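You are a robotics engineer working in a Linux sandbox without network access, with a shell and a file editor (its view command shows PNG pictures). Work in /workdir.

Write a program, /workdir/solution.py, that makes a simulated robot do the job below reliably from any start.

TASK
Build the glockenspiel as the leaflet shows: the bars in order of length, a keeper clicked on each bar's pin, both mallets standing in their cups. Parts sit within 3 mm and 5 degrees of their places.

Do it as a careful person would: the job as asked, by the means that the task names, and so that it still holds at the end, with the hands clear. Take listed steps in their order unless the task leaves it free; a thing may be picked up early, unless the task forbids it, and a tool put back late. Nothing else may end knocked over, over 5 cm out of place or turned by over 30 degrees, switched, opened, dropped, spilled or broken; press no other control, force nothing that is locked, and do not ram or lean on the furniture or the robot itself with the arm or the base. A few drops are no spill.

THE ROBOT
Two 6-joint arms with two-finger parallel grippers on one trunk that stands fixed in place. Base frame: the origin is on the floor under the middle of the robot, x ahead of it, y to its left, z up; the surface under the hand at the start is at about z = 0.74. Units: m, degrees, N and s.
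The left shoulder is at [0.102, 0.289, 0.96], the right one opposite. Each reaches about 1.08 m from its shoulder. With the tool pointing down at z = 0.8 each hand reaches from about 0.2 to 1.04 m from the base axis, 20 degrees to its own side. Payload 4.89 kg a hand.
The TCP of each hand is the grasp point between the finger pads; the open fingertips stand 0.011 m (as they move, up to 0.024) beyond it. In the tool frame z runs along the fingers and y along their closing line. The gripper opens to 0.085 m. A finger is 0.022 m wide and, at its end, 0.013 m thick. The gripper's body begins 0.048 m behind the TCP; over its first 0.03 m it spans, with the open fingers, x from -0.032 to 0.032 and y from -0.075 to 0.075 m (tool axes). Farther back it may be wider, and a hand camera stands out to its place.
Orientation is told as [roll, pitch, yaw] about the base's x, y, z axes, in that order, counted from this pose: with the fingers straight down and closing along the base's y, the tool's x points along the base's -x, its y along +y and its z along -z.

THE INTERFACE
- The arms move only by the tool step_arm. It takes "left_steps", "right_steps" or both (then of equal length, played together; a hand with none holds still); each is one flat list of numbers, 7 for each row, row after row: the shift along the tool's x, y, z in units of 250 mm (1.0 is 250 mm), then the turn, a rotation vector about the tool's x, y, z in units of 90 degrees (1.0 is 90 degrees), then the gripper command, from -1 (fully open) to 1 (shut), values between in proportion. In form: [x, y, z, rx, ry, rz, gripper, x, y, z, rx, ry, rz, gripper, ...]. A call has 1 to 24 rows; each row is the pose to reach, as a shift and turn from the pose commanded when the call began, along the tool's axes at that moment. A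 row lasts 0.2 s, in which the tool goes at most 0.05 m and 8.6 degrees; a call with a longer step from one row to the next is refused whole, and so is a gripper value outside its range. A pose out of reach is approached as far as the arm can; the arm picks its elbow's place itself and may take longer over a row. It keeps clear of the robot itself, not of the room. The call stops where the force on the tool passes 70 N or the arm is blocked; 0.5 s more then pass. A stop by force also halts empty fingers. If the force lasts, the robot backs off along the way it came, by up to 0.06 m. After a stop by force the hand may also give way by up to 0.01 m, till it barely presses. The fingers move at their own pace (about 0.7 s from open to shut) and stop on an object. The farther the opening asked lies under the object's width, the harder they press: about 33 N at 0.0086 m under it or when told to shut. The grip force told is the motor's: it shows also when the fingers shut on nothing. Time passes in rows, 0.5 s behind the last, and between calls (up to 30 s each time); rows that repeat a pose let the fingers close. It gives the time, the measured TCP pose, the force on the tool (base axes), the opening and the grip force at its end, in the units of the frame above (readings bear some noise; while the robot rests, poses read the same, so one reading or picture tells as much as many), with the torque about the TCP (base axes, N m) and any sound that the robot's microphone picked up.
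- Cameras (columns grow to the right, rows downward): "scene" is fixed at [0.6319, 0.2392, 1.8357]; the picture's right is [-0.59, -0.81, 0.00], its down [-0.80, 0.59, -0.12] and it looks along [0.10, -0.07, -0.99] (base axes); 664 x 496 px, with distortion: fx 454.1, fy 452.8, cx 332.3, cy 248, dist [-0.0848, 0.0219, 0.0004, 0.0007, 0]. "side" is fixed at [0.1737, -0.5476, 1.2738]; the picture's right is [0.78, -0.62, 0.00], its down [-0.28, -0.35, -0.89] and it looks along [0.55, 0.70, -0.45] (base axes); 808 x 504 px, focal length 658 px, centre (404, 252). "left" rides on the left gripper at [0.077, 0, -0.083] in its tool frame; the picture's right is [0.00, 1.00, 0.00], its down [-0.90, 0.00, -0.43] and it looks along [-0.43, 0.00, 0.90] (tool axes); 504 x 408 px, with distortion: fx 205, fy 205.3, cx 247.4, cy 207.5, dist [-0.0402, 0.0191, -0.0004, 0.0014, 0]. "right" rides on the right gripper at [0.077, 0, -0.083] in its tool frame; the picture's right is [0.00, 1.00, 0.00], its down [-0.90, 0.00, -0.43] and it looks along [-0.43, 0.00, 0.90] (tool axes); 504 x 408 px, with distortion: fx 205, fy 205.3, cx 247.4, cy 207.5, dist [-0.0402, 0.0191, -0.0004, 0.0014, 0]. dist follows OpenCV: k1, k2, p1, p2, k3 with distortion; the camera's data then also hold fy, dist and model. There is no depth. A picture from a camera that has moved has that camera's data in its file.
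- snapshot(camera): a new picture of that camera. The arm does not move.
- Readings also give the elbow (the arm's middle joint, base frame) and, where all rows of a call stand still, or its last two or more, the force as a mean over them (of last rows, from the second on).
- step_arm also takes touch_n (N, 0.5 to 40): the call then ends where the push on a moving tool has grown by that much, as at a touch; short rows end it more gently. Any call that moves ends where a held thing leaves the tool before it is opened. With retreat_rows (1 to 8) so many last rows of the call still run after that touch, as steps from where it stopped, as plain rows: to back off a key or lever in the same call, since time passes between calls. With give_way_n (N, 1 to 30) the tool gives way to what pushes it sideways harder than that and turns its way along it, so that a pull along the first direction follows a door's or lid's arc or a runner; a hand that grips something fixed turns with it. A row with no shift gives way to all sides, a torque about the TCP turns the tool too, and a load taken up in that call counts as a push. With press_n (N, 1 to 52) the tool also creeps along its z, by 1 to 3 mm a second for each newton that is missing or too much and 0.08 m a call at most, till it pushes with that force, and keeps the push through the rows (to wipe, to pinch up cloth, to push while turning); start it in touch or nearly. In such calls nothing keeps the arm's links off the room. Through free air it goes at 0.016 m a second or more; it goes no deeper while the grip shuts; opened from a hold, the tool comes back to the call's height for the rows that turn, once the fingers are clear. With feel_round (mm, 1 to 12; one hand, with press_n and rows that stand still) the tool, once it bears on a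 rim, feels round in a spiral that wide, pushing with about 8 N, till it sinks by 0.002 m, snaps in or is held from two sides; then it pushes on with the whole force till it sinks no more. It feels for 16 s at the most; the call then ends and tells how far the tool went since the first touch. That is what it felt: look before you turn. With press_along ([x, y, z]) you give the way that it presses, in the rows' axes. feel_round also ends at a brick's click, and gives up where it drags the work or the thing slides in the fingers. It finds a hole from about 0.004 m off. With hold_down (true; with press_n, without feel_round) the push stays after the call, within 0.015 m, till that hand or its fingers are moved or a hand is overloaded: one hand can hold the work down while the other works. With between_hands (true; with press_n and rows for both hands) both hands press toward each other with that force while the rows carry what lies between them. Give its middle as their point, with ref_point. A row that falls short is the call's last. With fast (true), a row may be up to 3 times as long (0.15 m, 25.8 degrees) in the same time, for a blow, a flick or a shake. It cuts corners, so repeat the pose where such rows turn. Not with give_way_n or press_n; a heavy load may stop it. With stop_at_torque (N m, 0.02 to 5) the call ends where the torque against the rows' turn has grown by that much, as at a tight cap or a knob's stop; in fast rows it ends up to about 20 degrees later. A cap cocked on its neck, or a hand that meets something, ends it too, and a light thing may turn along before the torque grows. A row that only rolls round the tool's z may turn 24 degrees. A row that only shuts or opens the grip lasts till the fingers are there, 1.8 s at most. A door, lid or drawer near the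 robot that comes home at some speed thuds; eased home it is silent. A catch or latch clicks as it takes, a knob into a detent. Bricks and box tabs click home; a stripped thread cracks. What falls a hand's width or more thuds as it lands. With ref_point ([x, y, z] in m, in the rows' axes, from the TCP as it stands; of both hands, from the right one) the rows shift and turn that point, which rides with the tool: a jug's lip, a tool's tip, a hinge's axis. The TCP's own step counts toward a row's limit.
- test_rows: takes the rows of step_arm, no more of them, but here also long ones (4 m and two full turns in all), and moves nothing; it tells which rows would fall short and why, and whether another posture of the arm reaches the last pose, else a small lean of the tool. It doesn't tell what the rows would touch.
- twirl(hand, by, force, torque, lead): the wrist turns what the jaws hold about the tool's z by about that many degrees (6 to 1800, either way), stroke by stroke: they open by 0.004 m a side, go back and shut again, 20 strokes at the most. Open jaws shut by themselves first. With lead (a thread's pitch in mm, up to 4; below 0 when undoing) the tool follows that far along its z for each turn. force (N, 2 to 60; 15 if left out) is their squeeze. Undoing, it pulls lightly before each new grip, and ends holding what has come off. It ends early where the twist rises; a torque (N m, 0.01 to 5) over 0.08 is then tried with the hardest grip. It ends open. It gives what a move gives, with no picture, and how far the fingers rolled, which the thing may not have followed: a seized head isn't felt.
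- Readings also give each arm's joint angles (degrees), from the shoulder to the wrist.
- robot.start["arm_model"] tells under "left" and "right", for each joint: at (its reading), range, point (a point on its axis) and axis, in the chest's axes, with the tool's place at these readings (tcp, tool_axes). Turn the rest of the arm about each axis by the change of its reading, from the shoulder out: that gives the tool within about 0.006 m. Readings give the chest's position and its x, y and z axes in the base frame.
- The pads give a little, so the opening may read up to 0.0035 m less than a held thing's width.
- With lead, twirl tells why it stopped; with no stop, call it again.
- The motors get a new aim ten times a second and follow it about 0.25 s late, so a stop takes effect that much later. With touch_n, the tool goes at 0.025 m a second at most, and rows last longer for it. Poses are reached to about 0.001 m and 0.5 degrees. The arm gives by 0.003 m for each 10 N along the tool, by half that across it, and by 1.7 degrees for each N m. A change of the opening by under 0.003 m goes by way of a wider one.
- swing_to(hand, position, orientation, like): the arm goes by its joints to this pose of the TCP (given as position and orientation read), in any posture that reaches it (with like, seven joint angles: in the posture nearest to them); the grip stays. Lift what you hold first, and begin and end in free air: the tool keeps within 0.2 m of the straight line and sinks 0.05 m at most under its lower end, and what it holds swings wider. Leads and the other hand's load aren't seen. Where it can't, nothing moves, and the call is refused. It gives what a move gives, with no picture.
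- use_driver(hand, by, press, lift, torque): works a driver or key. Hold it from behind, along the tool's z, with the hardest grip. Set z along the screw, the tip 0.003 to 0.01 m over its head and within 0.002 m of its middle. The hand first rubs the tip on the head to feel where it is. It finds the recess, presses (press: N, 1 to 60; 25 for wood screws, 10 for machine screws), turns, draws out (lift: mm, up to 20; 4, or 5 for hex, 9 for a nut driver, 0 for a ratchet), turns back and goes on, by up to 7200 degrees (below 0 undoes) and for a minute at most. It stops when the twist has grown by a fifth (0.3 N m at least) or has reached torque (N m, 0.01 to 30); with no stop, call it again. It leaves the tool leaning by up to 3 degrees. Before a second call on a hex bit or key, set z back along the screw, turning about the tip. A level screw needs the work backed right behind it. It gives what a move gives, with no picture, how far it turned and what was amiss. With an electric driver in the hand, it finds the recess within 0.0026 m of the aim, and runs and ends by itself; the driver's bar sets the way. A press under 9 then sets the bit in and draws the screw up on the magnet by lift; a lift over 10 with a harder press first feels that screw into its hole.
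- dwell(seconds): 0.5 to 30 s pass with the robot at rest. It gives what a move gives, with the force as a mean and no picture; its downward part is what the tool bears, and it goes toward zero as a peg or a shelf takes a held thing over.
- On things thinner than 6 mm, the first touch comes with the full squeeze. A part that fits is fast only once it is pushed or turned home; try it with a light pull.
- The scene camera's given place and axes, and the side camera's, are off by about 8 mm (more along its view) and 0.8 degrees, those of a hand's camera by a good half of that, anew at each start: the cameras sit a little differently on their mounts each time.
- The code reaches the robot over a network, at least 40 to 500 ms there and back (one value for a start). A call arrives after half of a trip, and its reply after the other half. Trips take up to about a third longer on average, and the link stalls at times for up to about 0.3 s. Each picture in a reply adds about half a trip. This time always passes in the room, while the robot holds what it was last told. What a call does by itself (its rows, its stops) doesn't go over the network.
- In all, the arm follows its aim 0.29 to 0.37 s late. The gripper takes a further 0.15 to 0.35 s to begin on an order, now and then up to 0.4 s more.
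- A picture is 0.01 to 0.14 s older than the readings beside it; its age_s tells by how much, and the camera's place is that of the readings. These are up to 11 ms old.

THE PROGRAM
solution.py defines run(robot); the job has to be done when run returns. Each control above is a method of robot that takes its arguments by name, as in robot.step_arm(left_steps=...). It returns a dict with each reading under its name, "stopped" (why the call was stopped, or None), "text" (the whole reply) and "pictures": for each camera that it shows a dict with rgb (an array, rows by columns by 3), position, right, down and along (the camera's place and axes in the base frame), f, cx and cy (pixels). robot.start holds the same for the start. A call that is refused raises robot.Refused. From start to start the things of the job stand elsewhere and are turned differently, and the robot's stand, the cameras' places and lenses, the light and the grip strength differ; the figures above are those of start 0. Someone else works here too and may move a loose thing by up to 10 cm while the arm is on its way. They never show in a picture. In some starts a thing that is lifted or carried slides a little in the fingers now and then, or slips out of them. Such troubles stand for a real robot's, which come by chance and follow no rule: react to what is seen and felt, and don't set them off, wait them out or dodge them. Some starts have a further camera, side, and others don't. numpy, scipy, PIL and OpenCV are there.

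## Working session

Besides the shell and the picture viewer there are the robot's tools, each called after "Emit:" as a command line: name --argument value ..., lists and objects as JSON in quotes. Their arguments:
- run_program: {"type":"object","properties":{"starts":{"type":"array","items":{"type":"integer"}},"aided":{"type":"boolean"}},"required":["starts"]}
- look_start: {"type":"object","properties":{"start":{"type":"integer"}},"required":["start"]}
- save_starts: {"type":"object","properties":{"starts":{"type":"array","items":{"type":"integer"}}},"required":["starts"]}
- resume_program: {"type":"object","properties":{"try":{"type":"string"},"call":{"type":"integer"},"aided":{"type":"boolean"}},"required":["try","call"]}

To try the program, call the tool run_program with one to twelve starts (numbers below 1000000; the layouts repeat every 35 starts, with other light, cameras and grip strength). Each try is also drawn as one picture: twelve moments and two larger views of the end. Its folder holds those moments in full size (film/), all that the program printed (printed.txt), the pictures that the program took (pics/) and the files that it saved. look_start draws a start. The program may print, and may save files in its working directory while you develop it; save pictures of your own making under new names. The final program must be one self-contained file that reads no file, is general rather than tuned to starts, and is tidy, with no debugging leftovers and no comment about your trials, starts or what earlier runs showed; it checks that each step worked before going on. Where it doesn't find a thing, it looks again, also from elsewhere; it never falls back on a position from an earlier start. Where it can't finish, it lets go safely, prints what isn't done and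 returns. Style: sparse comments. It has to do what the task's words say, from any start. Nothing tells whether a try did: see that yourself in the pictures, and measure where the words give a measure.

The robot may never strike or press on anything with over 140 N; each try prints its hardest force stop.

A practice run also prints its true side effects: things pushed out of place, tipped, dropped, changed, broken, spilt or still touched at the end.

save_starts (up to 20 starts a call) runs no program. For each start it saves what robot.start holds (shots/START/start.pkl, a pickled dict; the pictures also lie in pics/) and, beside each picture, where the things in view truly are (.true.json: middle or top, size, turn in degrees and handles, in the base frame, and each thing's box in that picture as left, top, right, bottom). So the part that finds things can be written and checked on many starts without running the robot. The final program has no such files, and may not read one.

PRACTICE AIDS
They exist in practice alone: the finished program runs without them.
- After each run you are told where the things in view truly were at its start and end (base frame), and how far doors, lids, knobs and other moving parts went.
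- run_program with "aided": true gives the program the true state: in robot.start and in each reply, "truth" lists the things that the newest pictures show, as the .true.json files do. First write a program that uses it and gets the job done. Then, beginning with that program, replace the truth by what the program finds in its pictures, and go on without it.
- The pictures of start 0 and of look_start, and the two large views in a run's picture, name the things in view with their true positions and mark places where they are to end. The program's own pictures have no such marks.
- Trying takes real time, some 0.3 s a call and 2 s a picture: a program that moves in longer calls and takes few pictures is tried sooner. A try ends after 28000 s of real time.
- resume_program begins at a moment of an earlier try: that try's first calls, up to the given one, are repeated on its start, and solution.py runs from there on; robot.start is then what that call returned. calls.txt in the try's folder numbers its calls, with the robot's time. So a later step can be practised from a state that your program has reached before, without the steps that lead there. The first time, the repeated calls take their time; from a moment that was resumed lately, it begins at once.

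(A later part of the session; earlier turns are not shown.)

```bash
cd /workdir && ls && wc -l src/*.py && cat mk.sh && cat src/a_base.py src/b_arm.py src/c_view.py
```

```text
__pycache__
cal0.py
crop.py
dev_tail.py
dev_util.py
dims.py
dv.py
e1.py
e2.py
e3.py
e4.py
e5.py
e5h.py
e6.py
e7.py
e8.py
e9.py
ed.py
explib.py
geo.py
mk.sh
mont.py
my
pics
res.py
runs
shots
solution.py
src
st.py
start0
t.py
t1.py
t2.py
t3.py
t4.py
t5.py
t6.py
t7.py
t8.py
tab.py
x1.py
  122 src/a_base.py
  128 src/b_arm.py
  101 src/c_view.py
  261 src/d_fit.py
   85 src/d_search.py
  177 src/e_parts.py
  293 src/f_find.py
  145 src/g_hand.py
  218 src/h_plan.py
  436 src/i_job.py
 1966 total
#!/bin/bash
cd /workdir; cat src/[a-z]_*.py dev_tail.py $1 > solution.py; python3 -m py_compile solution.py
"""Builds the glockenspiel: two rails, eight bars, eight keepers, two mallets."""
import itertools

import cv2
import numpy as np
from scipy.optimize import least_squares
from scipy.spatial.transform import Rotation

MM = 0.001
AHEAD, LEFT, UP = np.eye(3)
DOWNWARD = np.diag([-1.0, 1.0, -1.0])


class Trouble(Exception):
    """A step did not work."""


# ---------------------------------------------------------------- geometry

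def unit(v):
    v = np.asarray(v, float)
    return v / np.maximum(np.linalg.norm(v, axis=-1, keepdims=True), 1e-12)


def dist(a, b=0.0):
    return float(np.linalg.norm(np.subtract(a, b)))


def rot(vector):
    return cv2.Rodrigues(np.array(vector, float))[0]


def rotvec(R):
    return Rotation.from_matrix(R).as_rotvec()


def about(axis, degrees):
    return rot(unit(axis) * np.radians(degrees))


def between(a, b):
    """Rotation vector of the shortest turn from direction a to direction b."""
    a, b = unit(a), unit(b)
    c = np.cross(a, b)
    if dist(c) < 1e-9 and a @ b < 0:
        return np.pi * unit(np.cross(a, [0.6, 0.8, 0.0]))
    return unit(c) * np.arctan2(dist(c), a @ b)


def angle(a, b):
    return float(np.degrees(np.arccos(np.clip(unit(a) @ unit(b), -1, 1))))


def wrap(degrees, period=360.0):
    return (degrees + period / 2) % period - period / 2


def bearing(v):
    return float(np.degrees(np.arctan2(v[1], v[0])))


class Pose:
    def __init__(self, p=(0, 0, 0), R=np.eye(3)):
        self.p, self.R = np.array(p, float), np.array(R, float)

    def __matmul__(self, other):
        return Pose(self.R @ other.p + self.p, self.R @ other.R)

    def __call__(self, points):
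        return np.asarray(points, float) @ self.R.T + self.p

    def inv(self):
        return Pose(-self.R.T @ self.p, self.R.T)

    def shifted(self, by):
        return Pose(self.p + by, self.R)

    def raised(self, by):
        return self.shifted(UP * by)

    def at_height(self, z):
        return self.raised(z - self.p[2])

    def nudged(self, x):
        """Shifted by x[:3] and turned by x[3:] in its own axes."""
        return self @ Pose(x[:3], rot(x[3:6]))

    def turn_to(self, other):
        return float(np.degrees(dist(rotvec(self.R.T @ other.R))))

    @property
    def yaw(self):
        return bearing(self.R[:, 0])

    @property
    def tilt(self):
        return angle(self.R[:, 2], UP)


def flat(x, y, z, yaw=0.0):
    return Pose([x, y, z], about(UP, yaw))


def tool_axes(yaw=0.0, pitch=0.0):
    """Fingers down, turned by yaw; a positive pitch lifts the camera, a negative one lowers it."""
    return about(UP, yaw) @ about(LEFT, pitch) @ DOWNWARD


def withdrawn(tool, by):
    """The tool moved upward in the plane of its pads."""
    closing = tool.R[:, 1]
    return tool.shifted(by * unit(UP - closing[2] * closing))


def turned(pose, degrees, axis=UP):
    return pose @ Pose(R=about(axis, degrees))


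def same(a, b, shift=0.5 * MM, turn=0.5):
    return dist(a.p, b.p) < shift and a.turn_to(b) < turn


# ---------------------------------------------------------------- arms

class Kinematics:
    JOINTS = [0, 1, 3, 4, 5, 6]

    def __init__(self, model, chest):
        pick = lambda key: np.array(model[key], float)[self.JOINTS]
        self.zero, self.limits = pick("at"), pick("range")
        self.points, self.axes = chest(pick("point")), unit(pick("axis")) @ chest.R.T
        axes = np.array(model["tool_axes"], float).T
        self.tool = chest @ Pose(model["tcp"], Rotation.from_matrix(axes).as_matrix())

    def forward(self, q):
        T, points, axes = Pose(), [], []
        for turn, point, axis in zip(np.radians(q - self.zero), self.points, self.axes):
            points.append(T(point))
            axes.append(T.R @ axis)
            R = rot(axis * turn)
            T = T @ Pose(point - R @ point, R)
        return T @ self.tool, np.array(points), np.array(axes)

    def solve(self, goal, elbow=9.0):
        """Joint angles for a pose with the elbow up, or None."""
        q = self.zero.copy()
        out = goal.p - 0.24 * goal.R[:, 2] - self.points[0]
        if dist(out) > 0.94:
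            return None
        swing = wrap(bearing(out) - bearing(self.tool.p - self.points[0]))
        q[0] += swing * self.axes[0, 2]
        for step in range(40):
            T, points, axes = self.forward(q)
            if step == 0:
                spin = rotvec(T.R.T @ rot(between(goal.R[:, 2], T.R[:, 2])) @ goal.R)[2]
                q[5] += np.degrees(spin) * np.sign(axes[5] @ T.R[:, 2])
                continue
            error = np.r_[goal.p - T.p, 0.3 * rotvec(goal.R @ T.R.T)]
            if dist(error) < 3e-4:
                q[5] = wrap(q[5])
                inside = (q > self.limits[:, 0] + 4).all() and (q < self.limits[:, 1] - 4).all()
                return q if inside and q[2] > elbow and 20 < q[4] < 160 else None
            J = np.vstack([np.cross(axes, T.p - points).T, 0.3 * axes.T])
            change = np.degrees(J.T @ np.linalg.solve(J @ J.T + 2e-5 * np.eye(6), error))
            q += change * min(1.0, 25.0 / np.abs(change).max())
            q[2] = max(q[2], 3.0)
        return None


class Arm:
    FULL = 0.085

    def __init__(self, robot, name):
        self.robot, self.name = robot, name
        start = robot.start
        chest = Pose(start["chest position"], np.array(start["chest axes"], float).T)
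        self.kin = Kinematics(start["arm_model"][name], chest)
        self.side = 1 if name == "left" else -1
        self.bias = np.zeros(3)
        self.note(start)
        self.aim = self.pose
        self.opening = self.FULL if self.width > 0.08 else self.width

    def note(self, reply):
        read = lambda key: reply[f"{self.name}_{key}"]
        R = Rotation.from_euler("xyz", read("orientation"), degrees=True).as_matrix() @ DOWNWARD
        self.pose = Pose(read("position") + self.bias, R)
        self.force = np.array(read("force"), float)
        self.width, self.squeeze = read("gripper_width"), read("finger_force")
        self.joints = np.array(read("joint angles"), float)[Kinematics.JOINTS]
        self.stopped, self.text = reply["stopped"], reply["text"]

    def reaches(self, pose, elbow=9.0):
        return self.kin.solve(pose, elbow) is not None

    def _heading(self, pose, q):
        """Lean and yaw of the tool, the yaw unwrapped as the wrist has to turn."""
        lean = between(-UP, pose.R[:, 2])
        yaw = bearing((rot(lean).T @ pose.R @ DOWNWARD)[:, 0])
        wrist = self.side * (q[5] - q[0])
        return np.r_[lean, np.radians(wrist + wrap(yaw - wrist))]

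    def path(self, stops, speed=0.2, turning=38.0, ease=True):
        """The rows from the commanded pose through the stops, slowing down at the end."""
        rows, here = [], self.aim
        heading = self._heading(here, self.joints)
        for stop in stops:
            q = self.kin.solve(stop, 4)
            if q is None:
                raise Trouble(f"the {self.name} hand does not reach {stop.p.round(3)}")
            goal = self._heading(stop, q)
            turn = np.degrees(dist(goal[:3], heading[:3]) + abs(goal[3] - heading[3]))
            n = int(np.ceil(5 * max(dist(stop.p, here.p) / speed, turn / turning, 0.01)))
            shares = list(np.arange(1, n + 1) / n)
            if ease and stop is stops[-1] and (dist(stop.p, here.p) / n > 8 * MM or turn / n > 2):
                shares[-1:] = [1 - 0.35 / n, 1 - 0.08 / n, 1.0]
            for s in shares:
                h = heading + s * (goal - heading)
                rows.append(Pose(here.p + s * (stop.p - here.p), rot(h[:3]) @ rot(UP * h[3]) @ DOWNWARD))
            here, heading = stop, goal
        return rows

    def play(self, rows, **options):
        """Runs the rows; False if the call ended early."""
        grip = float(np.clip(1 - 2 * self.opening / self.FULL, -1, 1))
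        while rows:
            part, rows, steps = rows[:24], rows[24:], []
            for row in part:
                change = self.aim.inv() @ row
                steps += [*(change.p / 0.25), *(rotvec(change.R) / (np.pi / 2)), grip]
            self.note(self.robot.step_arm(**{f"{self.name}_steps": [float(s) for s in steps]}, **options))
            self.aim = part[-1]
            if self.stopped or "out of reach" in self.text or "press_n" in options:
                self.aim = self.pose
                return False
        # The commanded pose is not told; in free air the readings scatter about it.
        off = self.aim.inv() @ self.pose
        if dist(self.force) < 3:
            share = 1.0 if dist(off.p) > 5 * MM else 0.25
            self.aim = self.aim.nudged(share * np.r_[off.p, rotvec(off.R)])
        return True

    def move(self, *stops, speed=0.2, turning=38.0, **options):
        return self.play(self.path(stops, speed, turning), **options)

    def grip(self, opening):
        self.opening = opening
        self.play([self.aim])


# ---------------------------------------------------------------- pictures

# Hue, its tolerance, range of saturation, range of brightness; all relative to the grey mat.
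COLOURS = {
    "red": (0, 6, 0.28, 2, 0.5, 9), "orange": (22, 7, 0.3, 2, 1.15, 9), "yellow": (48, 6, 0.4, 2, 0.7, 9),
    "green": (122, 16, 0.16, 2, 0.35, 9), "teal": (182, 12, 0.25, 2, 0.5, 9), "blue": (228, 12, 0.25, 2, 0.45, 9),
    "purple": (280, 14, 0.2, 2, 0.45, 9), "white": (0, 180, -1, 0.13, 1.3, 9), "grey": (0, 180, -1, 0.07, 0.55, 9),
    "pale": (0, 180, -1, 0.17, 0.5, 9), "black": (0, 180, -1, 0.2, 0.01, 0.48), "brown": (18, 6, 0.2, 0.56, 0.3, 1.05),
    "wood": (33, 6, 0.22, 0.52, 0.5, 9), "straw": (45, 5, 0.33, 0.6, 0.7, 9),
}


def within(x, low, high, soft):
    return np.exp(-(np.maximum(np.maximum(low - x, x - high), 0) / soft) ** 2)


class View:
    """One picture; `mount` corrects the camera's given pose."""

    def __init__(self, picture, mount=Pose(), grey=(150, 150, 150), tool=None, fingers=()):
        self.rgb = np.asarray(picture["rgb"], np.float32)
        axes = np.column_stack([picture["right"], picture["down"], picture["along"]])
        self.given = Pose(picture["position"], Rotation.from_matrix(axes).as_matrix())
        self.focal = np.array([picture["f"], picture.get("fy", picture["f"])], float)
        self.centre = np.array([picture["cx"], picture["cy"]], float)
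        self.lens = np.array(picture.get("dist", np.zeros(5)), float)
        self.size = np.array(self.rgb.shape[1::-1])
        self.tool, self.fingers = tool, fingers
        self.adjust(mount, grey)

    def adjust(self, mount, grey):
        self.mount, self.grey, self.maps = mount, np.array(grey, np.float32), {}
        blind = np.zeros(self.rgb.shape[:2], np.uint8)
        for box in self.fingers:
            hull = cv2.convexHull(np.round(self.project(self.tool(box.corners()))).astype(np.int32))
            cv2.fillConvexPoly(blind, hull, 1)
        self.blind = cv2.dilate(blind, np.ones((5, 5), np.uint8))

    @property
    def pose(self):
        return self.given @ self.mount

    def pixels(self, local):
        z = np.maximum(local[..., 2], 1e-4)
        x, y = np.clip(local[..., 0] / z, -2, 2), np.clip(local[..., 1] / z, -2, 2)
        k1, k2, p1, p2, k3 = self.lens
        r2 = x * x + y * y
        g = 1 + r2 * (k1 + r2 * (k2 + r2 * k3))
        bent = [x * g + 2 * p1 * x * y + p2 * (r2 + 2 * x * x), y * g + p1 * (r2 + 2 * y * y) + 2 * p2 * x * y]
        return np.stack(bent, -1) * self.focal + self.centre

    def project(self, points):
        return self.pixels(self.pose.inv()(points))

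    def rays(self, pixels):
        K = np.array([[self.focal[0], 0, self.centre[0]], [0, self.focal[1], self.centre[1]], [0, 0, 1]])
        xy = cv2.undistortPoints(np.array(pixels, float).reshape(-1, 1, 2), K, self.lens)[:, 0]
        return unit(np.c_[xy, np.ones(len(xy))] @ self.pose.R.T)

    def on_plane(self, pixels, z):
        rays, eye = self.rays(pixels), self.pose.p
        return eye + rays * ((z - eye[2]) / np.minimum(rays[:, 2], -1e-3))[:, None]

    def colours(self, pixels, image=None):
        image = self.rgb if image is None else image
        xy = np.asarray(pixels, np.float32).reshape(-1, 2)
        padded = np.resize(xy, (len(xy) // 512 + 1, 512, 2))
        out = cv2.remap(image, padded, None, cv2.INTER_LINEAR, borderMode=cv2.BORDER_REPLICATE)
        return out.reshape(-1, *image.shape[2:])[:len(xy)].reshape(np.shape(pixels)[:-1] + image.shape[2:])

    def shows(self, pixels, margin=3):
        inside = ((pixels > margin) & (pixels < self.size - 1 - margin)).all(-1)
        i = np.clip(np.round(pixels), 0, self.size - 1).astype(int)
        return inside & (self.blind[i[..., 1], i[..., 0]] == 0)

    def likeness(self, colour):
        """Per pixel: how well it has that colour, and whether it shows the room at all."""
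        if colour not in self.maps:
            r, g, b = cv2.split(cv2.GaussianBlur(self.rgb, (0, 0), 0.7) / self.grey)
            u, v, bright = r - (g + b) / 2, 0.866 * (g - b), np.maximum(np.maximum(r, g), b) + 0.01
            hue, off, dull, vivid, dark, light = COLOURS[colour]
            like = within(wrap(np.degrees(np.arctan2(v, u)) - hue), -off, off, 5)
            like *= within(np.hypot(u, v) / bright, dull, vivid, 0.07)
            like *= within(np.log(bright), np.log(dark), np.log(light), 0.2)
            seen = np.pad(self.blind[1:-1, 1:-1] == 0, 1)
            self.maps[colour] = np.dstack([like * seen, seen]).astype(np.float32)
        return self.maps[colour]


def mat_grey(views):
    """The commonest dull colour on the table."""
    floor = np.mgrid[0.55:0.95:0.005, -0.35:0.45:0.005, MAT_Z:MAT_Z + 0.001].reshape(3, -1).T
    colours = np.vstack([v.colours(px[v.shows(px)]) for v in views for px in [v.project(floor)]]) + 1
    tint = np.log(colours[:, [0, 2]] / colours[:, [1]])
    dull = (np.abs(tint[:, 0] - tint[:, 1]) < 0.33) & (np.abs(tint).max(1) < 0.22) & (colours[:, 1] > 60)
    tint, colours = tint[dull], colours[dull]
    trials = tint[::len(tint) // 200 + 1]
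    near = np.linalg.norm(trials[:, None] - tint, axis=2) < 0.025
    return np.median(colours[near[near.sum(1).argmax()]], axis=0)
```

```bash
cd /workdir && cat src/d_fit.py src/d_search.py src/e_parts.py
```

```text
# ---------------------------------------------------------------- fitting shapes to pictures

class Box:
    def __init__(self, low, high, pose=Pose(), scale=MM):
        self.low, self.high = np.minimum(low, high) * scale, np.maximum(low, high) * scale
        self.pose = pose

    def placed(self, pose):
        return Box(self.low, self.high, pose @ self.pose, 1.0)

    def corners(self):
        return self.pose(list(itertools.product(*zip(self.low, self.high))))

    def distance(self, point):
        local = self.pose.inv()(point)
        return np.linalg.norm(local - np.clip(local, self.low, self.high), axis=-1)

    def covers(self, points, margin=0.0):
        """Which points lie over or under the box."""
        local = self.pose.inv()(points)[..., :2]
        return ((local > self.low[:2] - margin) & (local < self.high[:2] + margin)).all(-1)

    def entry(self, eye, ways):
        """After how many lengths each way from the eye enters the box."""
        origin, ways = self.pose.inv()(eye), ways @ self.pose.R + 1e-9
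        a, b = (self.low - origin) / ways, (self.high - origin) / ways
        enter, leave = np.minimum(a, b).max(1), np.maximum(a, b).min(1)
        return np.where((enter < leave) & (leave > 0), enter, np.inf)

    def hides(self, eye, points):
        return self.entry(eye, points - eye) < 1 - MM / np.linalg.norm(points - eye, axis=1)


class Solids:
    """Many boxes, for clearance checks."""

    def __init__(self, boxes):
        self.middle = np.array([box.pose((box.low + box.high) / 2) for box in boxes])
        self.axes = np.array([box.pose.R.T for box in boxes])
        self.half = np.array([(box.high - box.low) / 2 for box in boxes])
        self.corners = np.vstack([box.corners() for box in boxes])

    def lowest(self, pose):
        return pose(self.corners)[:, 2].min()

    def gap(self, pose, other, far=0.04):
        """The least distance from these boxes, carried to a pose, to the other ones."""
        offset = other.middle - pose(self.middle)[:, None]
        rough = np.abs(np.einsum("jab,ijb->ija", other.axes, offset)) - other.half
        i, j = np.nonzero(rough.max(2) < np.linalg.norm(self.half, axis=1)[:, None] + far)
        A, B = self.axes[i] @ pose.R.T, other.axes[j]
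        tests = np.hstack([A, B, unit(np.cross(A[:, :, None], B[:, None]) + 1e-7).reshape(-1, 9, 3)])
        width = lambda axes, half: (np.abs(tests @ axes.transpose(0, 2, 1)) * half[:, None]).sum(2)
        apart = np.abs((tests * offset[i, j][:, None]).sum(2)) - width(A, self.half[i]) - width(B, other.half[j])
        return float(apart.max(1).min(initial=far))


class Shape:
    """Solids that hide things, and the edges of a part that a picture can show. Sizes in mm."""

    def __init__(self, dark=False, blurred=False):
        self.solids, self.edges, self.rounds = [], [], []
        self.dark, self.blurred = dark, blurred

    def line(self, a, b, out, drop=0.0, n=None):
        """The edge of an upper face; `out` points away from the face, `drop` is the wall under it."""
        a, b = np.array(a, float), np.array(b, float)
        n = n or int(np.clip(dist(a, b) / 3, 4, 26))
        trim = 1.8 / dist(a, b)
        for s in np.linspace(trim, 1 - trim, n):
            self.edges.append([*(a + s * (b - a)) * MM, *unit(b - a), *out, 0, 0, -drop * MM])
        return self

    def block(self, x0, x1, y0, y1, z0, z1, sides="xXyY"):
        self.solids.append(Box([x0, y0, z0], [x1, y1, z1]))
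        lines = {"x": ([x0, y0, z1], [x0, y1, z1], [-1, 0, 0]), "X": ([x1, y0, z1], [x1, y1, z1], [1, 0, 0]),
                 "y": ([x0, y0, z1], [x1, y0, z1], [0, -1, 0]), "Y": ([x0, y1, z1], [x1, y1, z1], [0, 1, 0])}
        for side in sides:
            self.line(*lines[side], drop=z1 - z0)
        return self

    def ring(self, x, y, z, radius, n=16):
        for t in np.arange(n) * 2 * np.pi / n:
            c, s = np.cos(t), np.sin(t)
            self.edges.append([(x + radius * c) * MM, (y + radius * s) * MM, z * MM, -s, c, 0, c, s, 0, 0, 0, 0])
        return self

    def rod(self, a, b, radius, n):
        """The two sides of a round rod."""
        a, b = np.array(a, float) * MM, np.array(b, float) * MM

        def outline(eye):
            axis, centres = unit(b - a), np.linspace(a, b, n)
            toward = (eye - a) - axis * ((eye - a) @ axis)
            k = min(radius * MM / dist(toward), 0.9)
            outs = [k * unit(toward) + s * np.sqrt(1 - k * k) * unit(np.cross(axis, toward)) for s in (1, -1)]
            return np.vstack([np.c_[centres + radius * MM * out, np.tile([*axis, *out, 0, 0, 0], (n, 1))] for out in outs])
        self.rounds.append(outline)
        return self

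    def ball(self, centre, radius, toward=(0, 0, 1), spread=180, n=20):
        """The outline of a ball, within `spread` degrees of a direction."""
        centre = np.array(centre, float) * MM

        def outline(eye):
            w = unit(eye - centre)
            u = unit(np.cross(w, np.cross(toward, w) + 1e-9))
            t = np.radians(spread) * ((np.arange(n) + 0.5) / n * 2 - 1)[:, None]
            radial, k = u * np.cos(t) + np.cross(w, u) * np.sin(t), radius * MM / dist(eye, centre)
            out = k * w + np.sqrt(1 - k * k) * radial
            return np.c_[centre + radius * MM * out, np.cross(w, radial), out, np.zeros((n, 3))]
        self.rounds.append(outline)
        return self

    def hull(self, points, n):
        """The outline of the convex body round these points."""
        points = np.array(points, float) * MM
        middle = points.mean(0)

        def outline(eye):
            w = unit(middle - eye)
            u = unit(np.cross(w, [0.6, 0.8, 0.01]))
            rays = points - eye
            seen = rays @ np.c_[u, np.cross(w, u)] / (rays @ w)[:, None]
            order = cv2.convexHull(np.float32(1000 * seen), returnPoints=False)[:, 0]
            order = np.r_[order, order[0]]
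            way = np.r_[0, np.cumsum(np.linalg.norm(np.diff(seen[order], axis=0), axis=1))]
            at = (np.arange(n) + 0.5) / n * way[-1]
            k = np.searchsorted(way, at) - 1
            side = points[order[k + 1]] - points[order[k]]
            P = points[order[k]] + side * ((at - way[k]) / (way[k + 1] - way[k]))[:, None]
            out = unit(np.cross(side, P - eye))
            return np.c_[P, unit(side), out * np.sign((out * (P - middle)).sum(1))[:, None], np.zeros((n, 3))]
        self.rounds.append(outline)
        return self

    def cuboid(self, box):
        """The edges of that face of a box which shows most."""
        half, middle, axes = (box.high - box.low) / 2, (box.high + box.low) / 2, np.eye(3)

        def outline(eye):
            k, rows = np.argmax(np.abs(eye - middle) / half), []
            face = np.sign(eye - middle)[k] * half[k] * axes[k]
            for (i, j), s in itertools.product(itertools.permutations({0, 1, 2} - {k}), (1, -1)):
                t = np.linspace(-1, 1, int(np.clip(half[j] / MM, 3, 26)))[:, None] * (half[j] - 1.8 * MM)
                points = middle + face + s * half[i] * axes[i] + t * axes[j]
                rows.append(np.c_[points, np.tile([*axes[j], *(s * axes[i]), *(-2 * face)], (len(t), 1))])
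            return np.vstack(rows)
        self.rounds.append(outline)
        self.solids.append(box)
        return self

    def include(self, other, pose):
        def outline(eye):
            return other.outline(pose.inv()(eye)) @ np.kron(np.eye(4), pose.R.T) + np.r_[pose.p, np.zeros(9)]
        self.rounds.append(outline)
        self.solids += [box.placed(pose) for box in other.solids]
        return self

    def outline(self, eye):
        """Rows of point, tangent, outward direction and the way down the wall."""
        return np.vstack([np.reshape(self.edges, (-1, 12))] + [make(eye) for make in self.rounds])


class Match:
    """Where one picture shows the edges of a shape that lies near a pose."""

    def __init__(self, view, shape, pose, reach, hiding=()):
        self.view = view
        local = view.pose.inv() @ pose
        eye = local.inv().p
        rows = shape.outline(eye)
        P, tangent, out, drop = rows[:, :3], rows[:, 3:6], rows[:, 6:9], rows[:, 9:]
        pixel = view.pixels(local(P))
        along = unit(view.pixels(local(P + 0.2 * MM * tangent)) - pixel)
        normal = along[:, ::-1] * [1, -1]
        normal *= np.sign(((view.pixels(local(P + 0.2 * MM * out)) - pixel) * normal).sum(1) + 1e-12)[:, None]
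        wall = ((view.pixels(local(P + drop)) - pixel) * normal).sum(1)
        narrow = (wall > 0.6) & (wall < 3.5)
        keep = view.shows(pixel) & (local(P)[:, 2] > 0.03) & (shape.blurred | ~narrow)
        keep &= ~drop.any(1) | ((unit(P - eye) * unit(drop)).sum(1) > 0.2)
        for box in shape.solids:
            keep &= ~box.hides(eye, P)
        both = pose(np.vstack([P, P + 2 * MM * out]))
        for box in hiding:
            keep &= ~box.hides(view.pose.p, both).reshape(2, -1).any(0)
        self.index = np.flatnonzero(keep)
        self.points, self.normal, pixel, along = P[keep], normal[keep], pixel[keep], along[keep]
        brighter = np.where(narrow & (wall > 1.3), -1, shape.dark)[keep]
        self.offset, self.strength = self.search(pixel, along, reach, brighter)
        self.target = (pixel * self.normal).sum(1) + self.offset
        self.weight = np.clip(self.strength / 0.08, 0, 1) * (self.strength > 0.025)

    def search(self, pixel, along, reach, brighter):
        """The nearest strong edges; `brighter` is 1 or -1 where their outer side is known to be brighter or darker."""
        if not len(pixel):
            return np.zeros(0), np.zeros(0)
        t = np.arange(-reach - 1.5, reach + 1.51, 0.5)
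        line = pixel[:, None] + t[None, :, None] * self.normal[:, None]
        profile = sum(self.view.colours(line + s * along[:, None]) for s in (-0.8, 0, 0.8)) / 3
        step, t = profile[:, 3:] - profile[:, :-3], t[3:] - 0.75
        mean = unit(profile[:, 3:] + profile[:, :-3] + 20)
        shade = (step * mean).sum(-1)
        change = np.sqrt(shade ** 2 + 4 * np.maximum((step ** 2).sum(-1) - shade ** 2, 0))
        change = np.where(brighter[:, None] == 0, change, np.maximum(brighter[:, None] * shade, 0))
        peak = (change[:, 1:-1] >= change[:, :-2]) & (change[:, 1:-1] >= change[:, 2:])
        score = peak * np.sqrt(change[:, 1:-1]) * np.exp(-0.7 * (t[1:-1] / reach) ** 2)
        row, i = np.arange(len(pixel)), score.argmax(1) + 1
        a, b, c = change[row, i - 1], change[row, i], change[row, i + 1]
        shift = np.clip(0.25 * (c - a) / np.maximum(2 * b - a - c, 1e-6), -0.3, 0.3)
        level = np.linalg.norm(profile[row, i + 1], axis=-1) + 50
        return t[i] + shift, (b - 0.5 * change.min(1)) / level * peak[row, i - 1]

    def errors(self, pose, mount=None):
        camera = self.view.given @ (mount or self.view.mount)
        return (self.view.pixels((camera.inv() @ pose)(self.points)) * self.normal).sum(1) - self.target


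def robust_solve(errors, weights, spread, scale, x=None):
    """Least squares without the outliers; x stays within about `spread` of zero. Gives x and its doubt."""
    free, doubt = np.flatnonzero(spread), np.zeros(len(spread))
    x, prior = np.zeros(len(spread)) if x is None else x.copy(), 1 / spread[free] ** 2
    for i in range(4):
        e = errors(x)
        if i % 2 == 0:
            J = np.column_stack([(errors(x + 1e-5 * (np.arange(len(x)) == k)) - e) / 1e-5 for k in free])
        w = weights / (1 + (e / (scale * (2.0 if i == 0 else 1.0))) ** 2) ** 2
        H = J.T @ (J * w[:, None]) + np.diag(prior)
        x[free] -= np.linalg.solve(H, J.T @ (w * e) + prior * x[free])
    doubt[free] = np.sqrt(np.diag(np.linalg.inv(H)))
    return x, doubt


def freedom(x=0.0, y=0.0, z=0.0, rx=0.0, ry=0.0, rz=0.0):
    return np.r_[np.array([x, y, z]) * MM, np.radians([rx, ry, rz])]


LYING = freedom(x=10, y=10, rz=6)
LOOSE = freedom(10, 10, 10, 12, 8, 6)


class Fit:
    """The pose of a shape in some pictures, and the share of its edges that were found."""

    def __init__(self, shape, start, views, spread=LYING, reaches=(6, 3, 2, 1.5), hiding=(), pivot=None):
        pivot = pivot or flat(*start.p, start.yaw)
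        x, rest = np.zeros(6), pivot.inv() @ start
        for reach in reaches:
            matches = [Match(view, shape, pivot.nudged(x) @ rest, reach, hiding) for view in views]
            weights = np.concatenate([m.weight for m in matches])

            def errors(step):
                pose = pivot.nudged(step) @ rest
                return np.concatenate([m.errors(pose) for m in matches])
            x, self.doubt = robust_solve(errors, weights, spread, 0.35 * reach, x)
        left = errors(x)
        self.pose, self.change, self.count = pivot.nudged(x) @ rest, x, len(left)
        self.share = float((weights * (np.abs(left) < 0.7)).sum() / (len(left) + 3))
        self.closeness = float((weights / (1 + (left / 0.4) ** 2)).sum() / (len(left) + 3))


# ---------------------------------------------------------------- searching pictures by colour

def grid(xs, ys, z):
    return np.array([[x, y, z] for x in xs for y in ys], float)


def border(x0, x1, y0, y1, z, nx, ny):
    """Points along the four sides of a rectangle."""
    xs, ys = np.linspace(x0, x1, nx + 2)[1:-1], np.linspace(y0, y1, ny + 2)[1:-1]
    return np.vstack([grid(xs, [y0, y1], z), grid([x0, x1], ys, z)])


class Pattern:
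    """Groups of colour, weight and points (mm) at which a thing has, or must not have, that colour."""

    def __init__(self, *groups, rolls=False):
        self.rolls = rolls
        self.groups = [(colour, weight, np.array(points, float) * MM) for colour, weight, points in groups]
        self.random = np.random.default_rng(0)

    def scores(self, p, R, views):
        facing = [np.clip((unit(v.pose.p - p) * R[:, :, 2]).sum(1) / 0.3, 0, 1)[:, None, None] for v in views]
        total = 0.0
        for colour, weight, points in self.groups:
            world = p[:, None] + points @ R.transpose(0, 2, 1)
            shown = sum(f * v.colours(v.project(world), v.likeness(colour)) for f, v in zip(facing, views))
            total = total + weight * ((shown[..., 0] + 0.015) / (shown[..., 1] + 0.05)).mean(1)
        return total

    def score(self, pose, views):
        return float(self.scores(pose.p[None], pose.R[None], views)[0])

    def climb(self, poses, views, spread, rounds=14, tries=12):
        """Improves each pose by random steps; gives (score, pose), the best first."""
        p, R = np.array([pose.p for pose in poses]), np.array([pose.R for pose in poses])
        rows = np.arange(len(p))
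        for size in np.geomspace(1.0, 0.1, rounds):
            x = self.random.normal(size=(len(p), tries, 6)) * spread * size
            x[:, 0] = 0
            moved = p[:, None] + x[..., :3] @ R.transpose(0, 2, 1)
            turned = R[:, None] @ Rotation.from_rotvec(x[..., 3:].reshape(-1, 3)).as_matrix().reshape(-1, tries, 3, 3)
            scores = self.scores(moved.reshape(-1, 3), turned.reshape(-1, 3, 3), views).reshape(-1, tries)
            best = scores.argmax(1)
            p, R, top = moved[rows, best], turned[rows, best], scores[rows, best]
        return [(top[i], Pose(p[i], R[i])) for i in np.argsort(-top)]

    def best(self, p, R, views, spread, count=4):
        """The best few distinct poses that grow from these seeds."""
        seeds, result = np.argsort(-self.scores(p, R, views))[:40], []
        for score, pose in self.climb([Pose(p[i], R[i]) for i in seeds], views, spread):
            if all(dist(pose.p, other.p) > 0.015 or pose.turn_to(other) > 20 for _, other in result):
                result.append((score, pose))
        return result[:count]

    def around(self, views, guess, dx, dy, turn):
        """Searches near a pose."""
        x = self.random.uniform(-1, 1, (4000, 3)) * [dx, dy, np.radians(turn)]
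        R = guess.R @ Rotation.from_rotvec(x[:, 2:] * UP).as_matrix()
        return self.best(guess(x * [1, 1, 0]), R, views, LYING)

    def search(self, views, region, height=None, taken=()):
        """Searches where a region shows the first colour, but not in the boxes that are taken.

        The thing lies level at the height, or anyhow if none is given."""
        colour, _, points = self.groups[0]
        spots = region.pose(self.random.uniform(region.low, region.high, (60000 if height else 150000, 3)))
        spots[:, 2] = height + points[:, 2].mean() if height else self.random.uniform(TABLE_Z, MAT_Z + 0.07, len(spots))
        found, seen = sum(v.colours(v.project(spots), v.likeness(colour)) for v in views).T
        chance = (found / (seen + (0.05 if height else 0.5))).astype(float) ** 3 + 1e-9
        for box in taken:
            chance[box.covers(spots, 4 * MM) & (box.distance(spots) < 0.012)] = 1e-12
        spots = self.random.choice(spots, 3000 if height else 6000, p=chance / chance.sum())

        # Two spots on a long thing tell its direction.
        count, long = len(spots), np.ptp(points, axis=0) * [1, 1, 0]
        ways = spots[self.random.integers(count, size=(count, 30))] - spots[:, None]
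        way = unit(ways[np.arange(count), np.abs(np.linalg.norm(ways, axis=2) - 0.45 * dist(long)).argmin(1)])
        yaw = np.arctan2(way[:, 1], way[:, 0]) - np.pi / 2 * (long[1] > long[0])
        yaw[::3] = self.random.uniform(-np.pi, np.pi, len(yaw[::3]))
        roll = self.random.choice(np.radians([0, 0, 0, 40, -40, 85, -85]), count) * (not height and self.rolls)
        R = Rotation.from_euler("ZYX", np.c_[yaw, -np.arcsin(way[:, 2]), roll]).as_matrix()
        R[1::2] = R[1::2] @ about(UP, 180)
        p = spots - np.einsum("nij,nj->ni", R, self.random.choice(points, count))
        return self.best(p, R, views, LYING if height else LOOSE)

# ---------------------------------------------------------------- the hand and the kit (sizes in mm)

def fingertip(width):
    """How far the fingertips stand beyond the TCP."""
    return 0.011 + np.sqrt(0.0575 ** 2 - (width / 2 - 0.0055) ** 2) - 0.0439


def finger_boxes(width, opening=0.0):
    """The room that the fingers take while they go from `opening` to `width`."""
    inner, outer, t = width / 2 / MM, max(width, opening) / 2 / MM, fingertip(width) / MM
    boxes = [Box([-20, -42, -103], [20, 42, -48])]
    for s in (1, -1):
        boxes += [Box([-11, s * inner, t - 38], [11, s * (outer + 13), t]),
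                  Box([-14, s * inner, t - 58], [14, s * (outer + 31), t - 40]),
                  Box([-18, s * min(inner, 20), -70], [18, s * (outer + 14), t - 40]),
                  Box([-17, s * 58, -92], [17, s * 77, -32])]
    return boxes


def hand_boxes(width, opening=0.0):
    return finger_boxes(width, opening) + [Box([-39, -39, -200], [39, 39, -100]), Box([-58, -19, -122], [-37, 19, -78]),
                                           Box([58, -19, -118], [102, 19, -68]), Box([-55, -55, -300], [55, 55, -200])]


TABLE_Z, MAT_Z = 0.740, 0.752
NOTES = ["red", "orange", "yellow", "green", "teal", "blue", "purple", "white"]
BAR_LENGTH = 170 * 2 ** (-np.array([0, 2, 4, 5, 7, 9, 11, 12]) / 24)
BAR_HOLE = np.linspace(46.9, 33.2, 8)
PITCH = 33.06
PINS = {"red": (3.5 - np.arange(8)) * PITCH, "green": (4 - np.arange(9)) * PITCH}
BAR_TOP, KEEPER_SEAT = 19.5, 28.0  # above the rails' undersides
RAIL_SEATS = [flat(40.05 * MM, 0, 30 * MM, 90 - 3.41), flat(-40.05 * MM, 0, 30 * MM, 90 + 3.41)]
CUPS = np.array([[30, -181, 36], [-30, -181, 36]]) * MM


class Part:
    """A thing's outline, colours and bulk, and where it was last seen."""

    def __init__(self, name, shape, pattern, bulk, height, turns=(0,)):
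        self.name, self.shape, self.pattern, self.bulk = name, shape, pattern, shape.solids + bulk
        self.height, self.turns = height, turns
        self.colour = pattern and pattern.groups[0][0]
        self.pose, self.fitted, self.astray = None, False, False

    def boxes(self, pose=None):
        pose = pose or self.pose
        return [box.placed(pose) for box in self.bulk] if pose else []

    def edges(self):
        return self.shape


class Stick(Part):
    """A part that is long in x. `rough` is its outline however it lies; `section` is its width and height in the middle."""

    def __init__(self, *arguments, rough, middle, section, length):
        super().__init__(*arguments)
        self.rough, self.middle, self.section, self.length = rough, np.array(middle) * MM, section, length * MM

    def edges(self):
        return self.shape if self.pose.tilt < 30 else self.rough

    def roll(self):
        return float(np.degrees(np.arctan2(self.pose.R[2, 1], self.pose.R[2, 2])))

    def rolled(self, pose, degrees):
        return pose @ Pose(self.middle, about(AHEAD, degrees)) @ Pose(-self.middle)


def barrel(*rings):
    """Points on circles, given as place along x and radius."""
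    t = np.linspace(0, 2 * np.pi, 40, endpoint=False)
    return np.vstack([np.c_[np.full(len(t), x), r * np.cos(t), r * np.sin(t)] for x, r in rings])


def rim(x, y, z, corner):
    shape = Shape()
    for s in (1, -1):
        shape.line([s * x, corner - y, z], [s * x, y - corner, z], [s, 0, 0])
        shape.line([corner - x, s * y, z], [x - corner, s * y, z], [0, s, 0])
    return shape


def make_mat():
    pattern = Pattern(("grey", 1, border(-168, 168, -368, 368, 0, 6, 10)),
                      ("grey", -1, border(-187, 187, -387, 387, -6, 6, 10)))
    return Part("mat", rim(175, 375, 0, 4), pattern, [Box([-175, -375, -12], [175, 375, 0])], MAT_Z)


def make_basket():
    pattern = Pattern(("pale", 1, border(-222, 222, -142, 142, 53, 10, 5)),
                      ("pale", -1, border(-236, 236, -156, 156, 54, 10, 5)))
    bulk = [Box([-227, -147, 0], [227, 147, 57]), Box([-190, -110, 0], [190, 110, 75])]
    return Part("basket", rim(226, 146.5, 56, 35), pattern, bulk, TABLE_Z)


def make_leaflet():
    """A tent card; the origin is the middle of its front foot."""
    face = Pose(R=about([0, 1, 0], 24.5))
    shape = Shape().line([0, -210, 0], [0, 210, 0], [-1, 0, 0])
    for s in (1, -1):
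        shape.line([0, s * 210, 0], face([0, s * 210, 120]), [0, s, 0])
    edge = lambda side, foot: face(np.vstack([grid([0], np.linspace(-195, 195, 10), foot)]
                                             + [grid([0], [-side, side], z) for z in (15, 40, 70, 100)]))
    outside = np.vstack([grid([-9], np.linspace(-195, 195, 10), 0), edge(222, 0)[10:]])
    bulk = [Box([0, -211, 0], [60, 211, 300], face), Box([50, -211, 0], [250, 211, 100])]
    return Part("leaflet", shape, Pattern(("pale", 1, edge(202, 10)), ("pale", -1, outside)), bulk, TABLE_Z)


def make_frame():
    shape, bulk = Shape().block(-66, 66, -200, -162, 0, 8, "xXy"), [Box([-60, -140, 0], [60, 140, 5])]
    for s in (1, -1):
        shape.block(-65.9, 65.9, *sorted([s * 134.4, s * 161.8]), 0, 29.7)
        shape.block(*sorted([s * 58.2, s * 65.9]), -134, 134, 0, 26.4, "xX")
        shape.ring(s * 30, -181, 36, 12, 20).ring(s * 30, -181, 36, 8)
        shape.solids.append(Box([s * 30 - 9, -190, 0], [s * 30 + 9, -172, 35.5]))
        bulk.append(Box([s * 30 - 11, -192, 0], [s * 30 + 11, -170, 36]))
        bulk += [Box([s * 144, -3, 0], [s * 150, 3, 10], seat) for seat in RAIL_SEATS]
    inside = np.vstack([grid([-60, 60], np.linspace(-150, 154, 8), 26), grid([-15, 15], [-150, 154], 30),
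                        grid([-58, 0, 58], [-192], 8)])
    outside = np.vstack([grid([-76, 76], np.linspace(-180, 150, 8), 12), grid([-40, 0, 40], [-210, 174], 12)])
    return Part("frame", shape, Pattern(("brown", 1, inside), ("brown", -1, outside)), bulk, MAT_Z, (0, 180))


def make_rail(colour):
    shape = Shape().block(-157.9, 157.9, -7.9, 7.9, 0, 11.7).block(-137.3, 137.3, -5.8, 5.8, 13, 13.01)
    shape.ring(147.3, 0, 11.7, 3.6).ring(-147.3, 0, 11.7, 3.6)
    rough, bulk, top = Shape(blurred=True).cuboid(shape.solids[0]), [], 29 if colour == "red" else 21
    for x in PINS[colour]:
        for outline in (shape, rough):
            outline.rod([x, 0, 15], [x, 0, top - 4], 2, top // 8)
        bulk.append(Box([x - 2, -2, 12], [x + 2, 2, top]))
    along = np.linspace(-132, 132, 12)
    pattern = Pattern((colour, 1, grid(along, [-2.5, 2.5], 13)), (colour, -0.7, grid(along[::2], [-11, 11], 13)),
                      (colour, -0.3, grid([-150, -142, 142, 150], [0], 13)), rolls=True)
    return Stick(colour + " rail", shape, pattern, bulk, MAT_Z,
                 rough=rough, middle=(0, 0, 6.3), section=(16, 12.6), length=316)


def make_bar(i):
    """The origin is in the middle of the lettered face, the hole toward +x."""
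    half = BAR_LENGTH[i] / 2
    shape = Shape().block(0.15 - half, half - 0.15, -12.95, 12.95, -6, 0).ring(BAR_HOLE[i], 0, 0, 2.85)
    pattern = Pattern((NOTES[i], 1, grid(np.linspace(5 - half, half - 5, 7), [-9, 9], 0)),
                      (NOTES[i], -1, border(-half - 6, half + 6, -18, 18, 0, 5, 2)), rolls=True)
    return Stick(NOTES[i] + " bar", shape, pattern, [], MAT_Z + 15 * MM, (0, 180),
                 rough=Shape(blurred=True).cuboid(shape.solids[0]), middle=(0, 0, -3), section=(26, 6), length=2 * half)


def make_mallet():
    """The origin is the end of the handle, +x toward the ball."""
    shape = Shape().hull(barrel((0, 4.2), (2, 5.9), (59.5, 5.9), (61.5, 4.2)), 56)
    shape.rod([88, 0, 0], [145, 0, 0], 3.4, 8).ball([190.6, 0, 0], 10.7, (1, 0, 0), 140)
    pattern = Pattern(("black", 0.6, grid(np.linspace(5, 57, 6), [-2.5, 2.5], 0)),
                      ("black", -0.6, border(-9, 72, -12, 12, 0, 4, 1)),
                      ("straw", 0.4, grid([186, 195], [-4, 4], 0)), ("straw", -0.4, border(174, 207, -17, 17, 0, 1, 1)))
    bulk = [Box([0, -6, -6], [62, 6, 6]), Box([62, -3.5, -3.5], [180, 3.5, 3.5]), Box([180, -10, -10], [202, 10, 10])]
    return Stick("mallet", shape, pattern, bulk, MAT_Z + 15.5 * MM,
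                 rough=shape, middle=(105, 0, 0), section=(7, 7), length=210)


class Keeper(Part):
    """The origin is its middle; its closed end leans from +z toward +x by `tilt`."""
    POINTS = barrel((-6, 6.5), (4.4, 6.5), (6, 5))

    def __init__(self, tilt, pose):
        self.tries = 0
        self.rest(tilt, pose)

    def rest(self, tilt, pose):
        body = Pose(R=about([0, 1, 0], tilt - 90))
        self.tilt, self.axis, self.points = tilt, body.R[:, 0], body(self.POINTS) * MM
        bulk = [Box([-6, -5.6, -5.6], [6, 5.6, 5.6], body)]
        super().__init__("keeper", Shape(dark=True).hull(self.points / MM, 32), None, bulk, -self.points[:, 2].min())
        self.pose = pose
```

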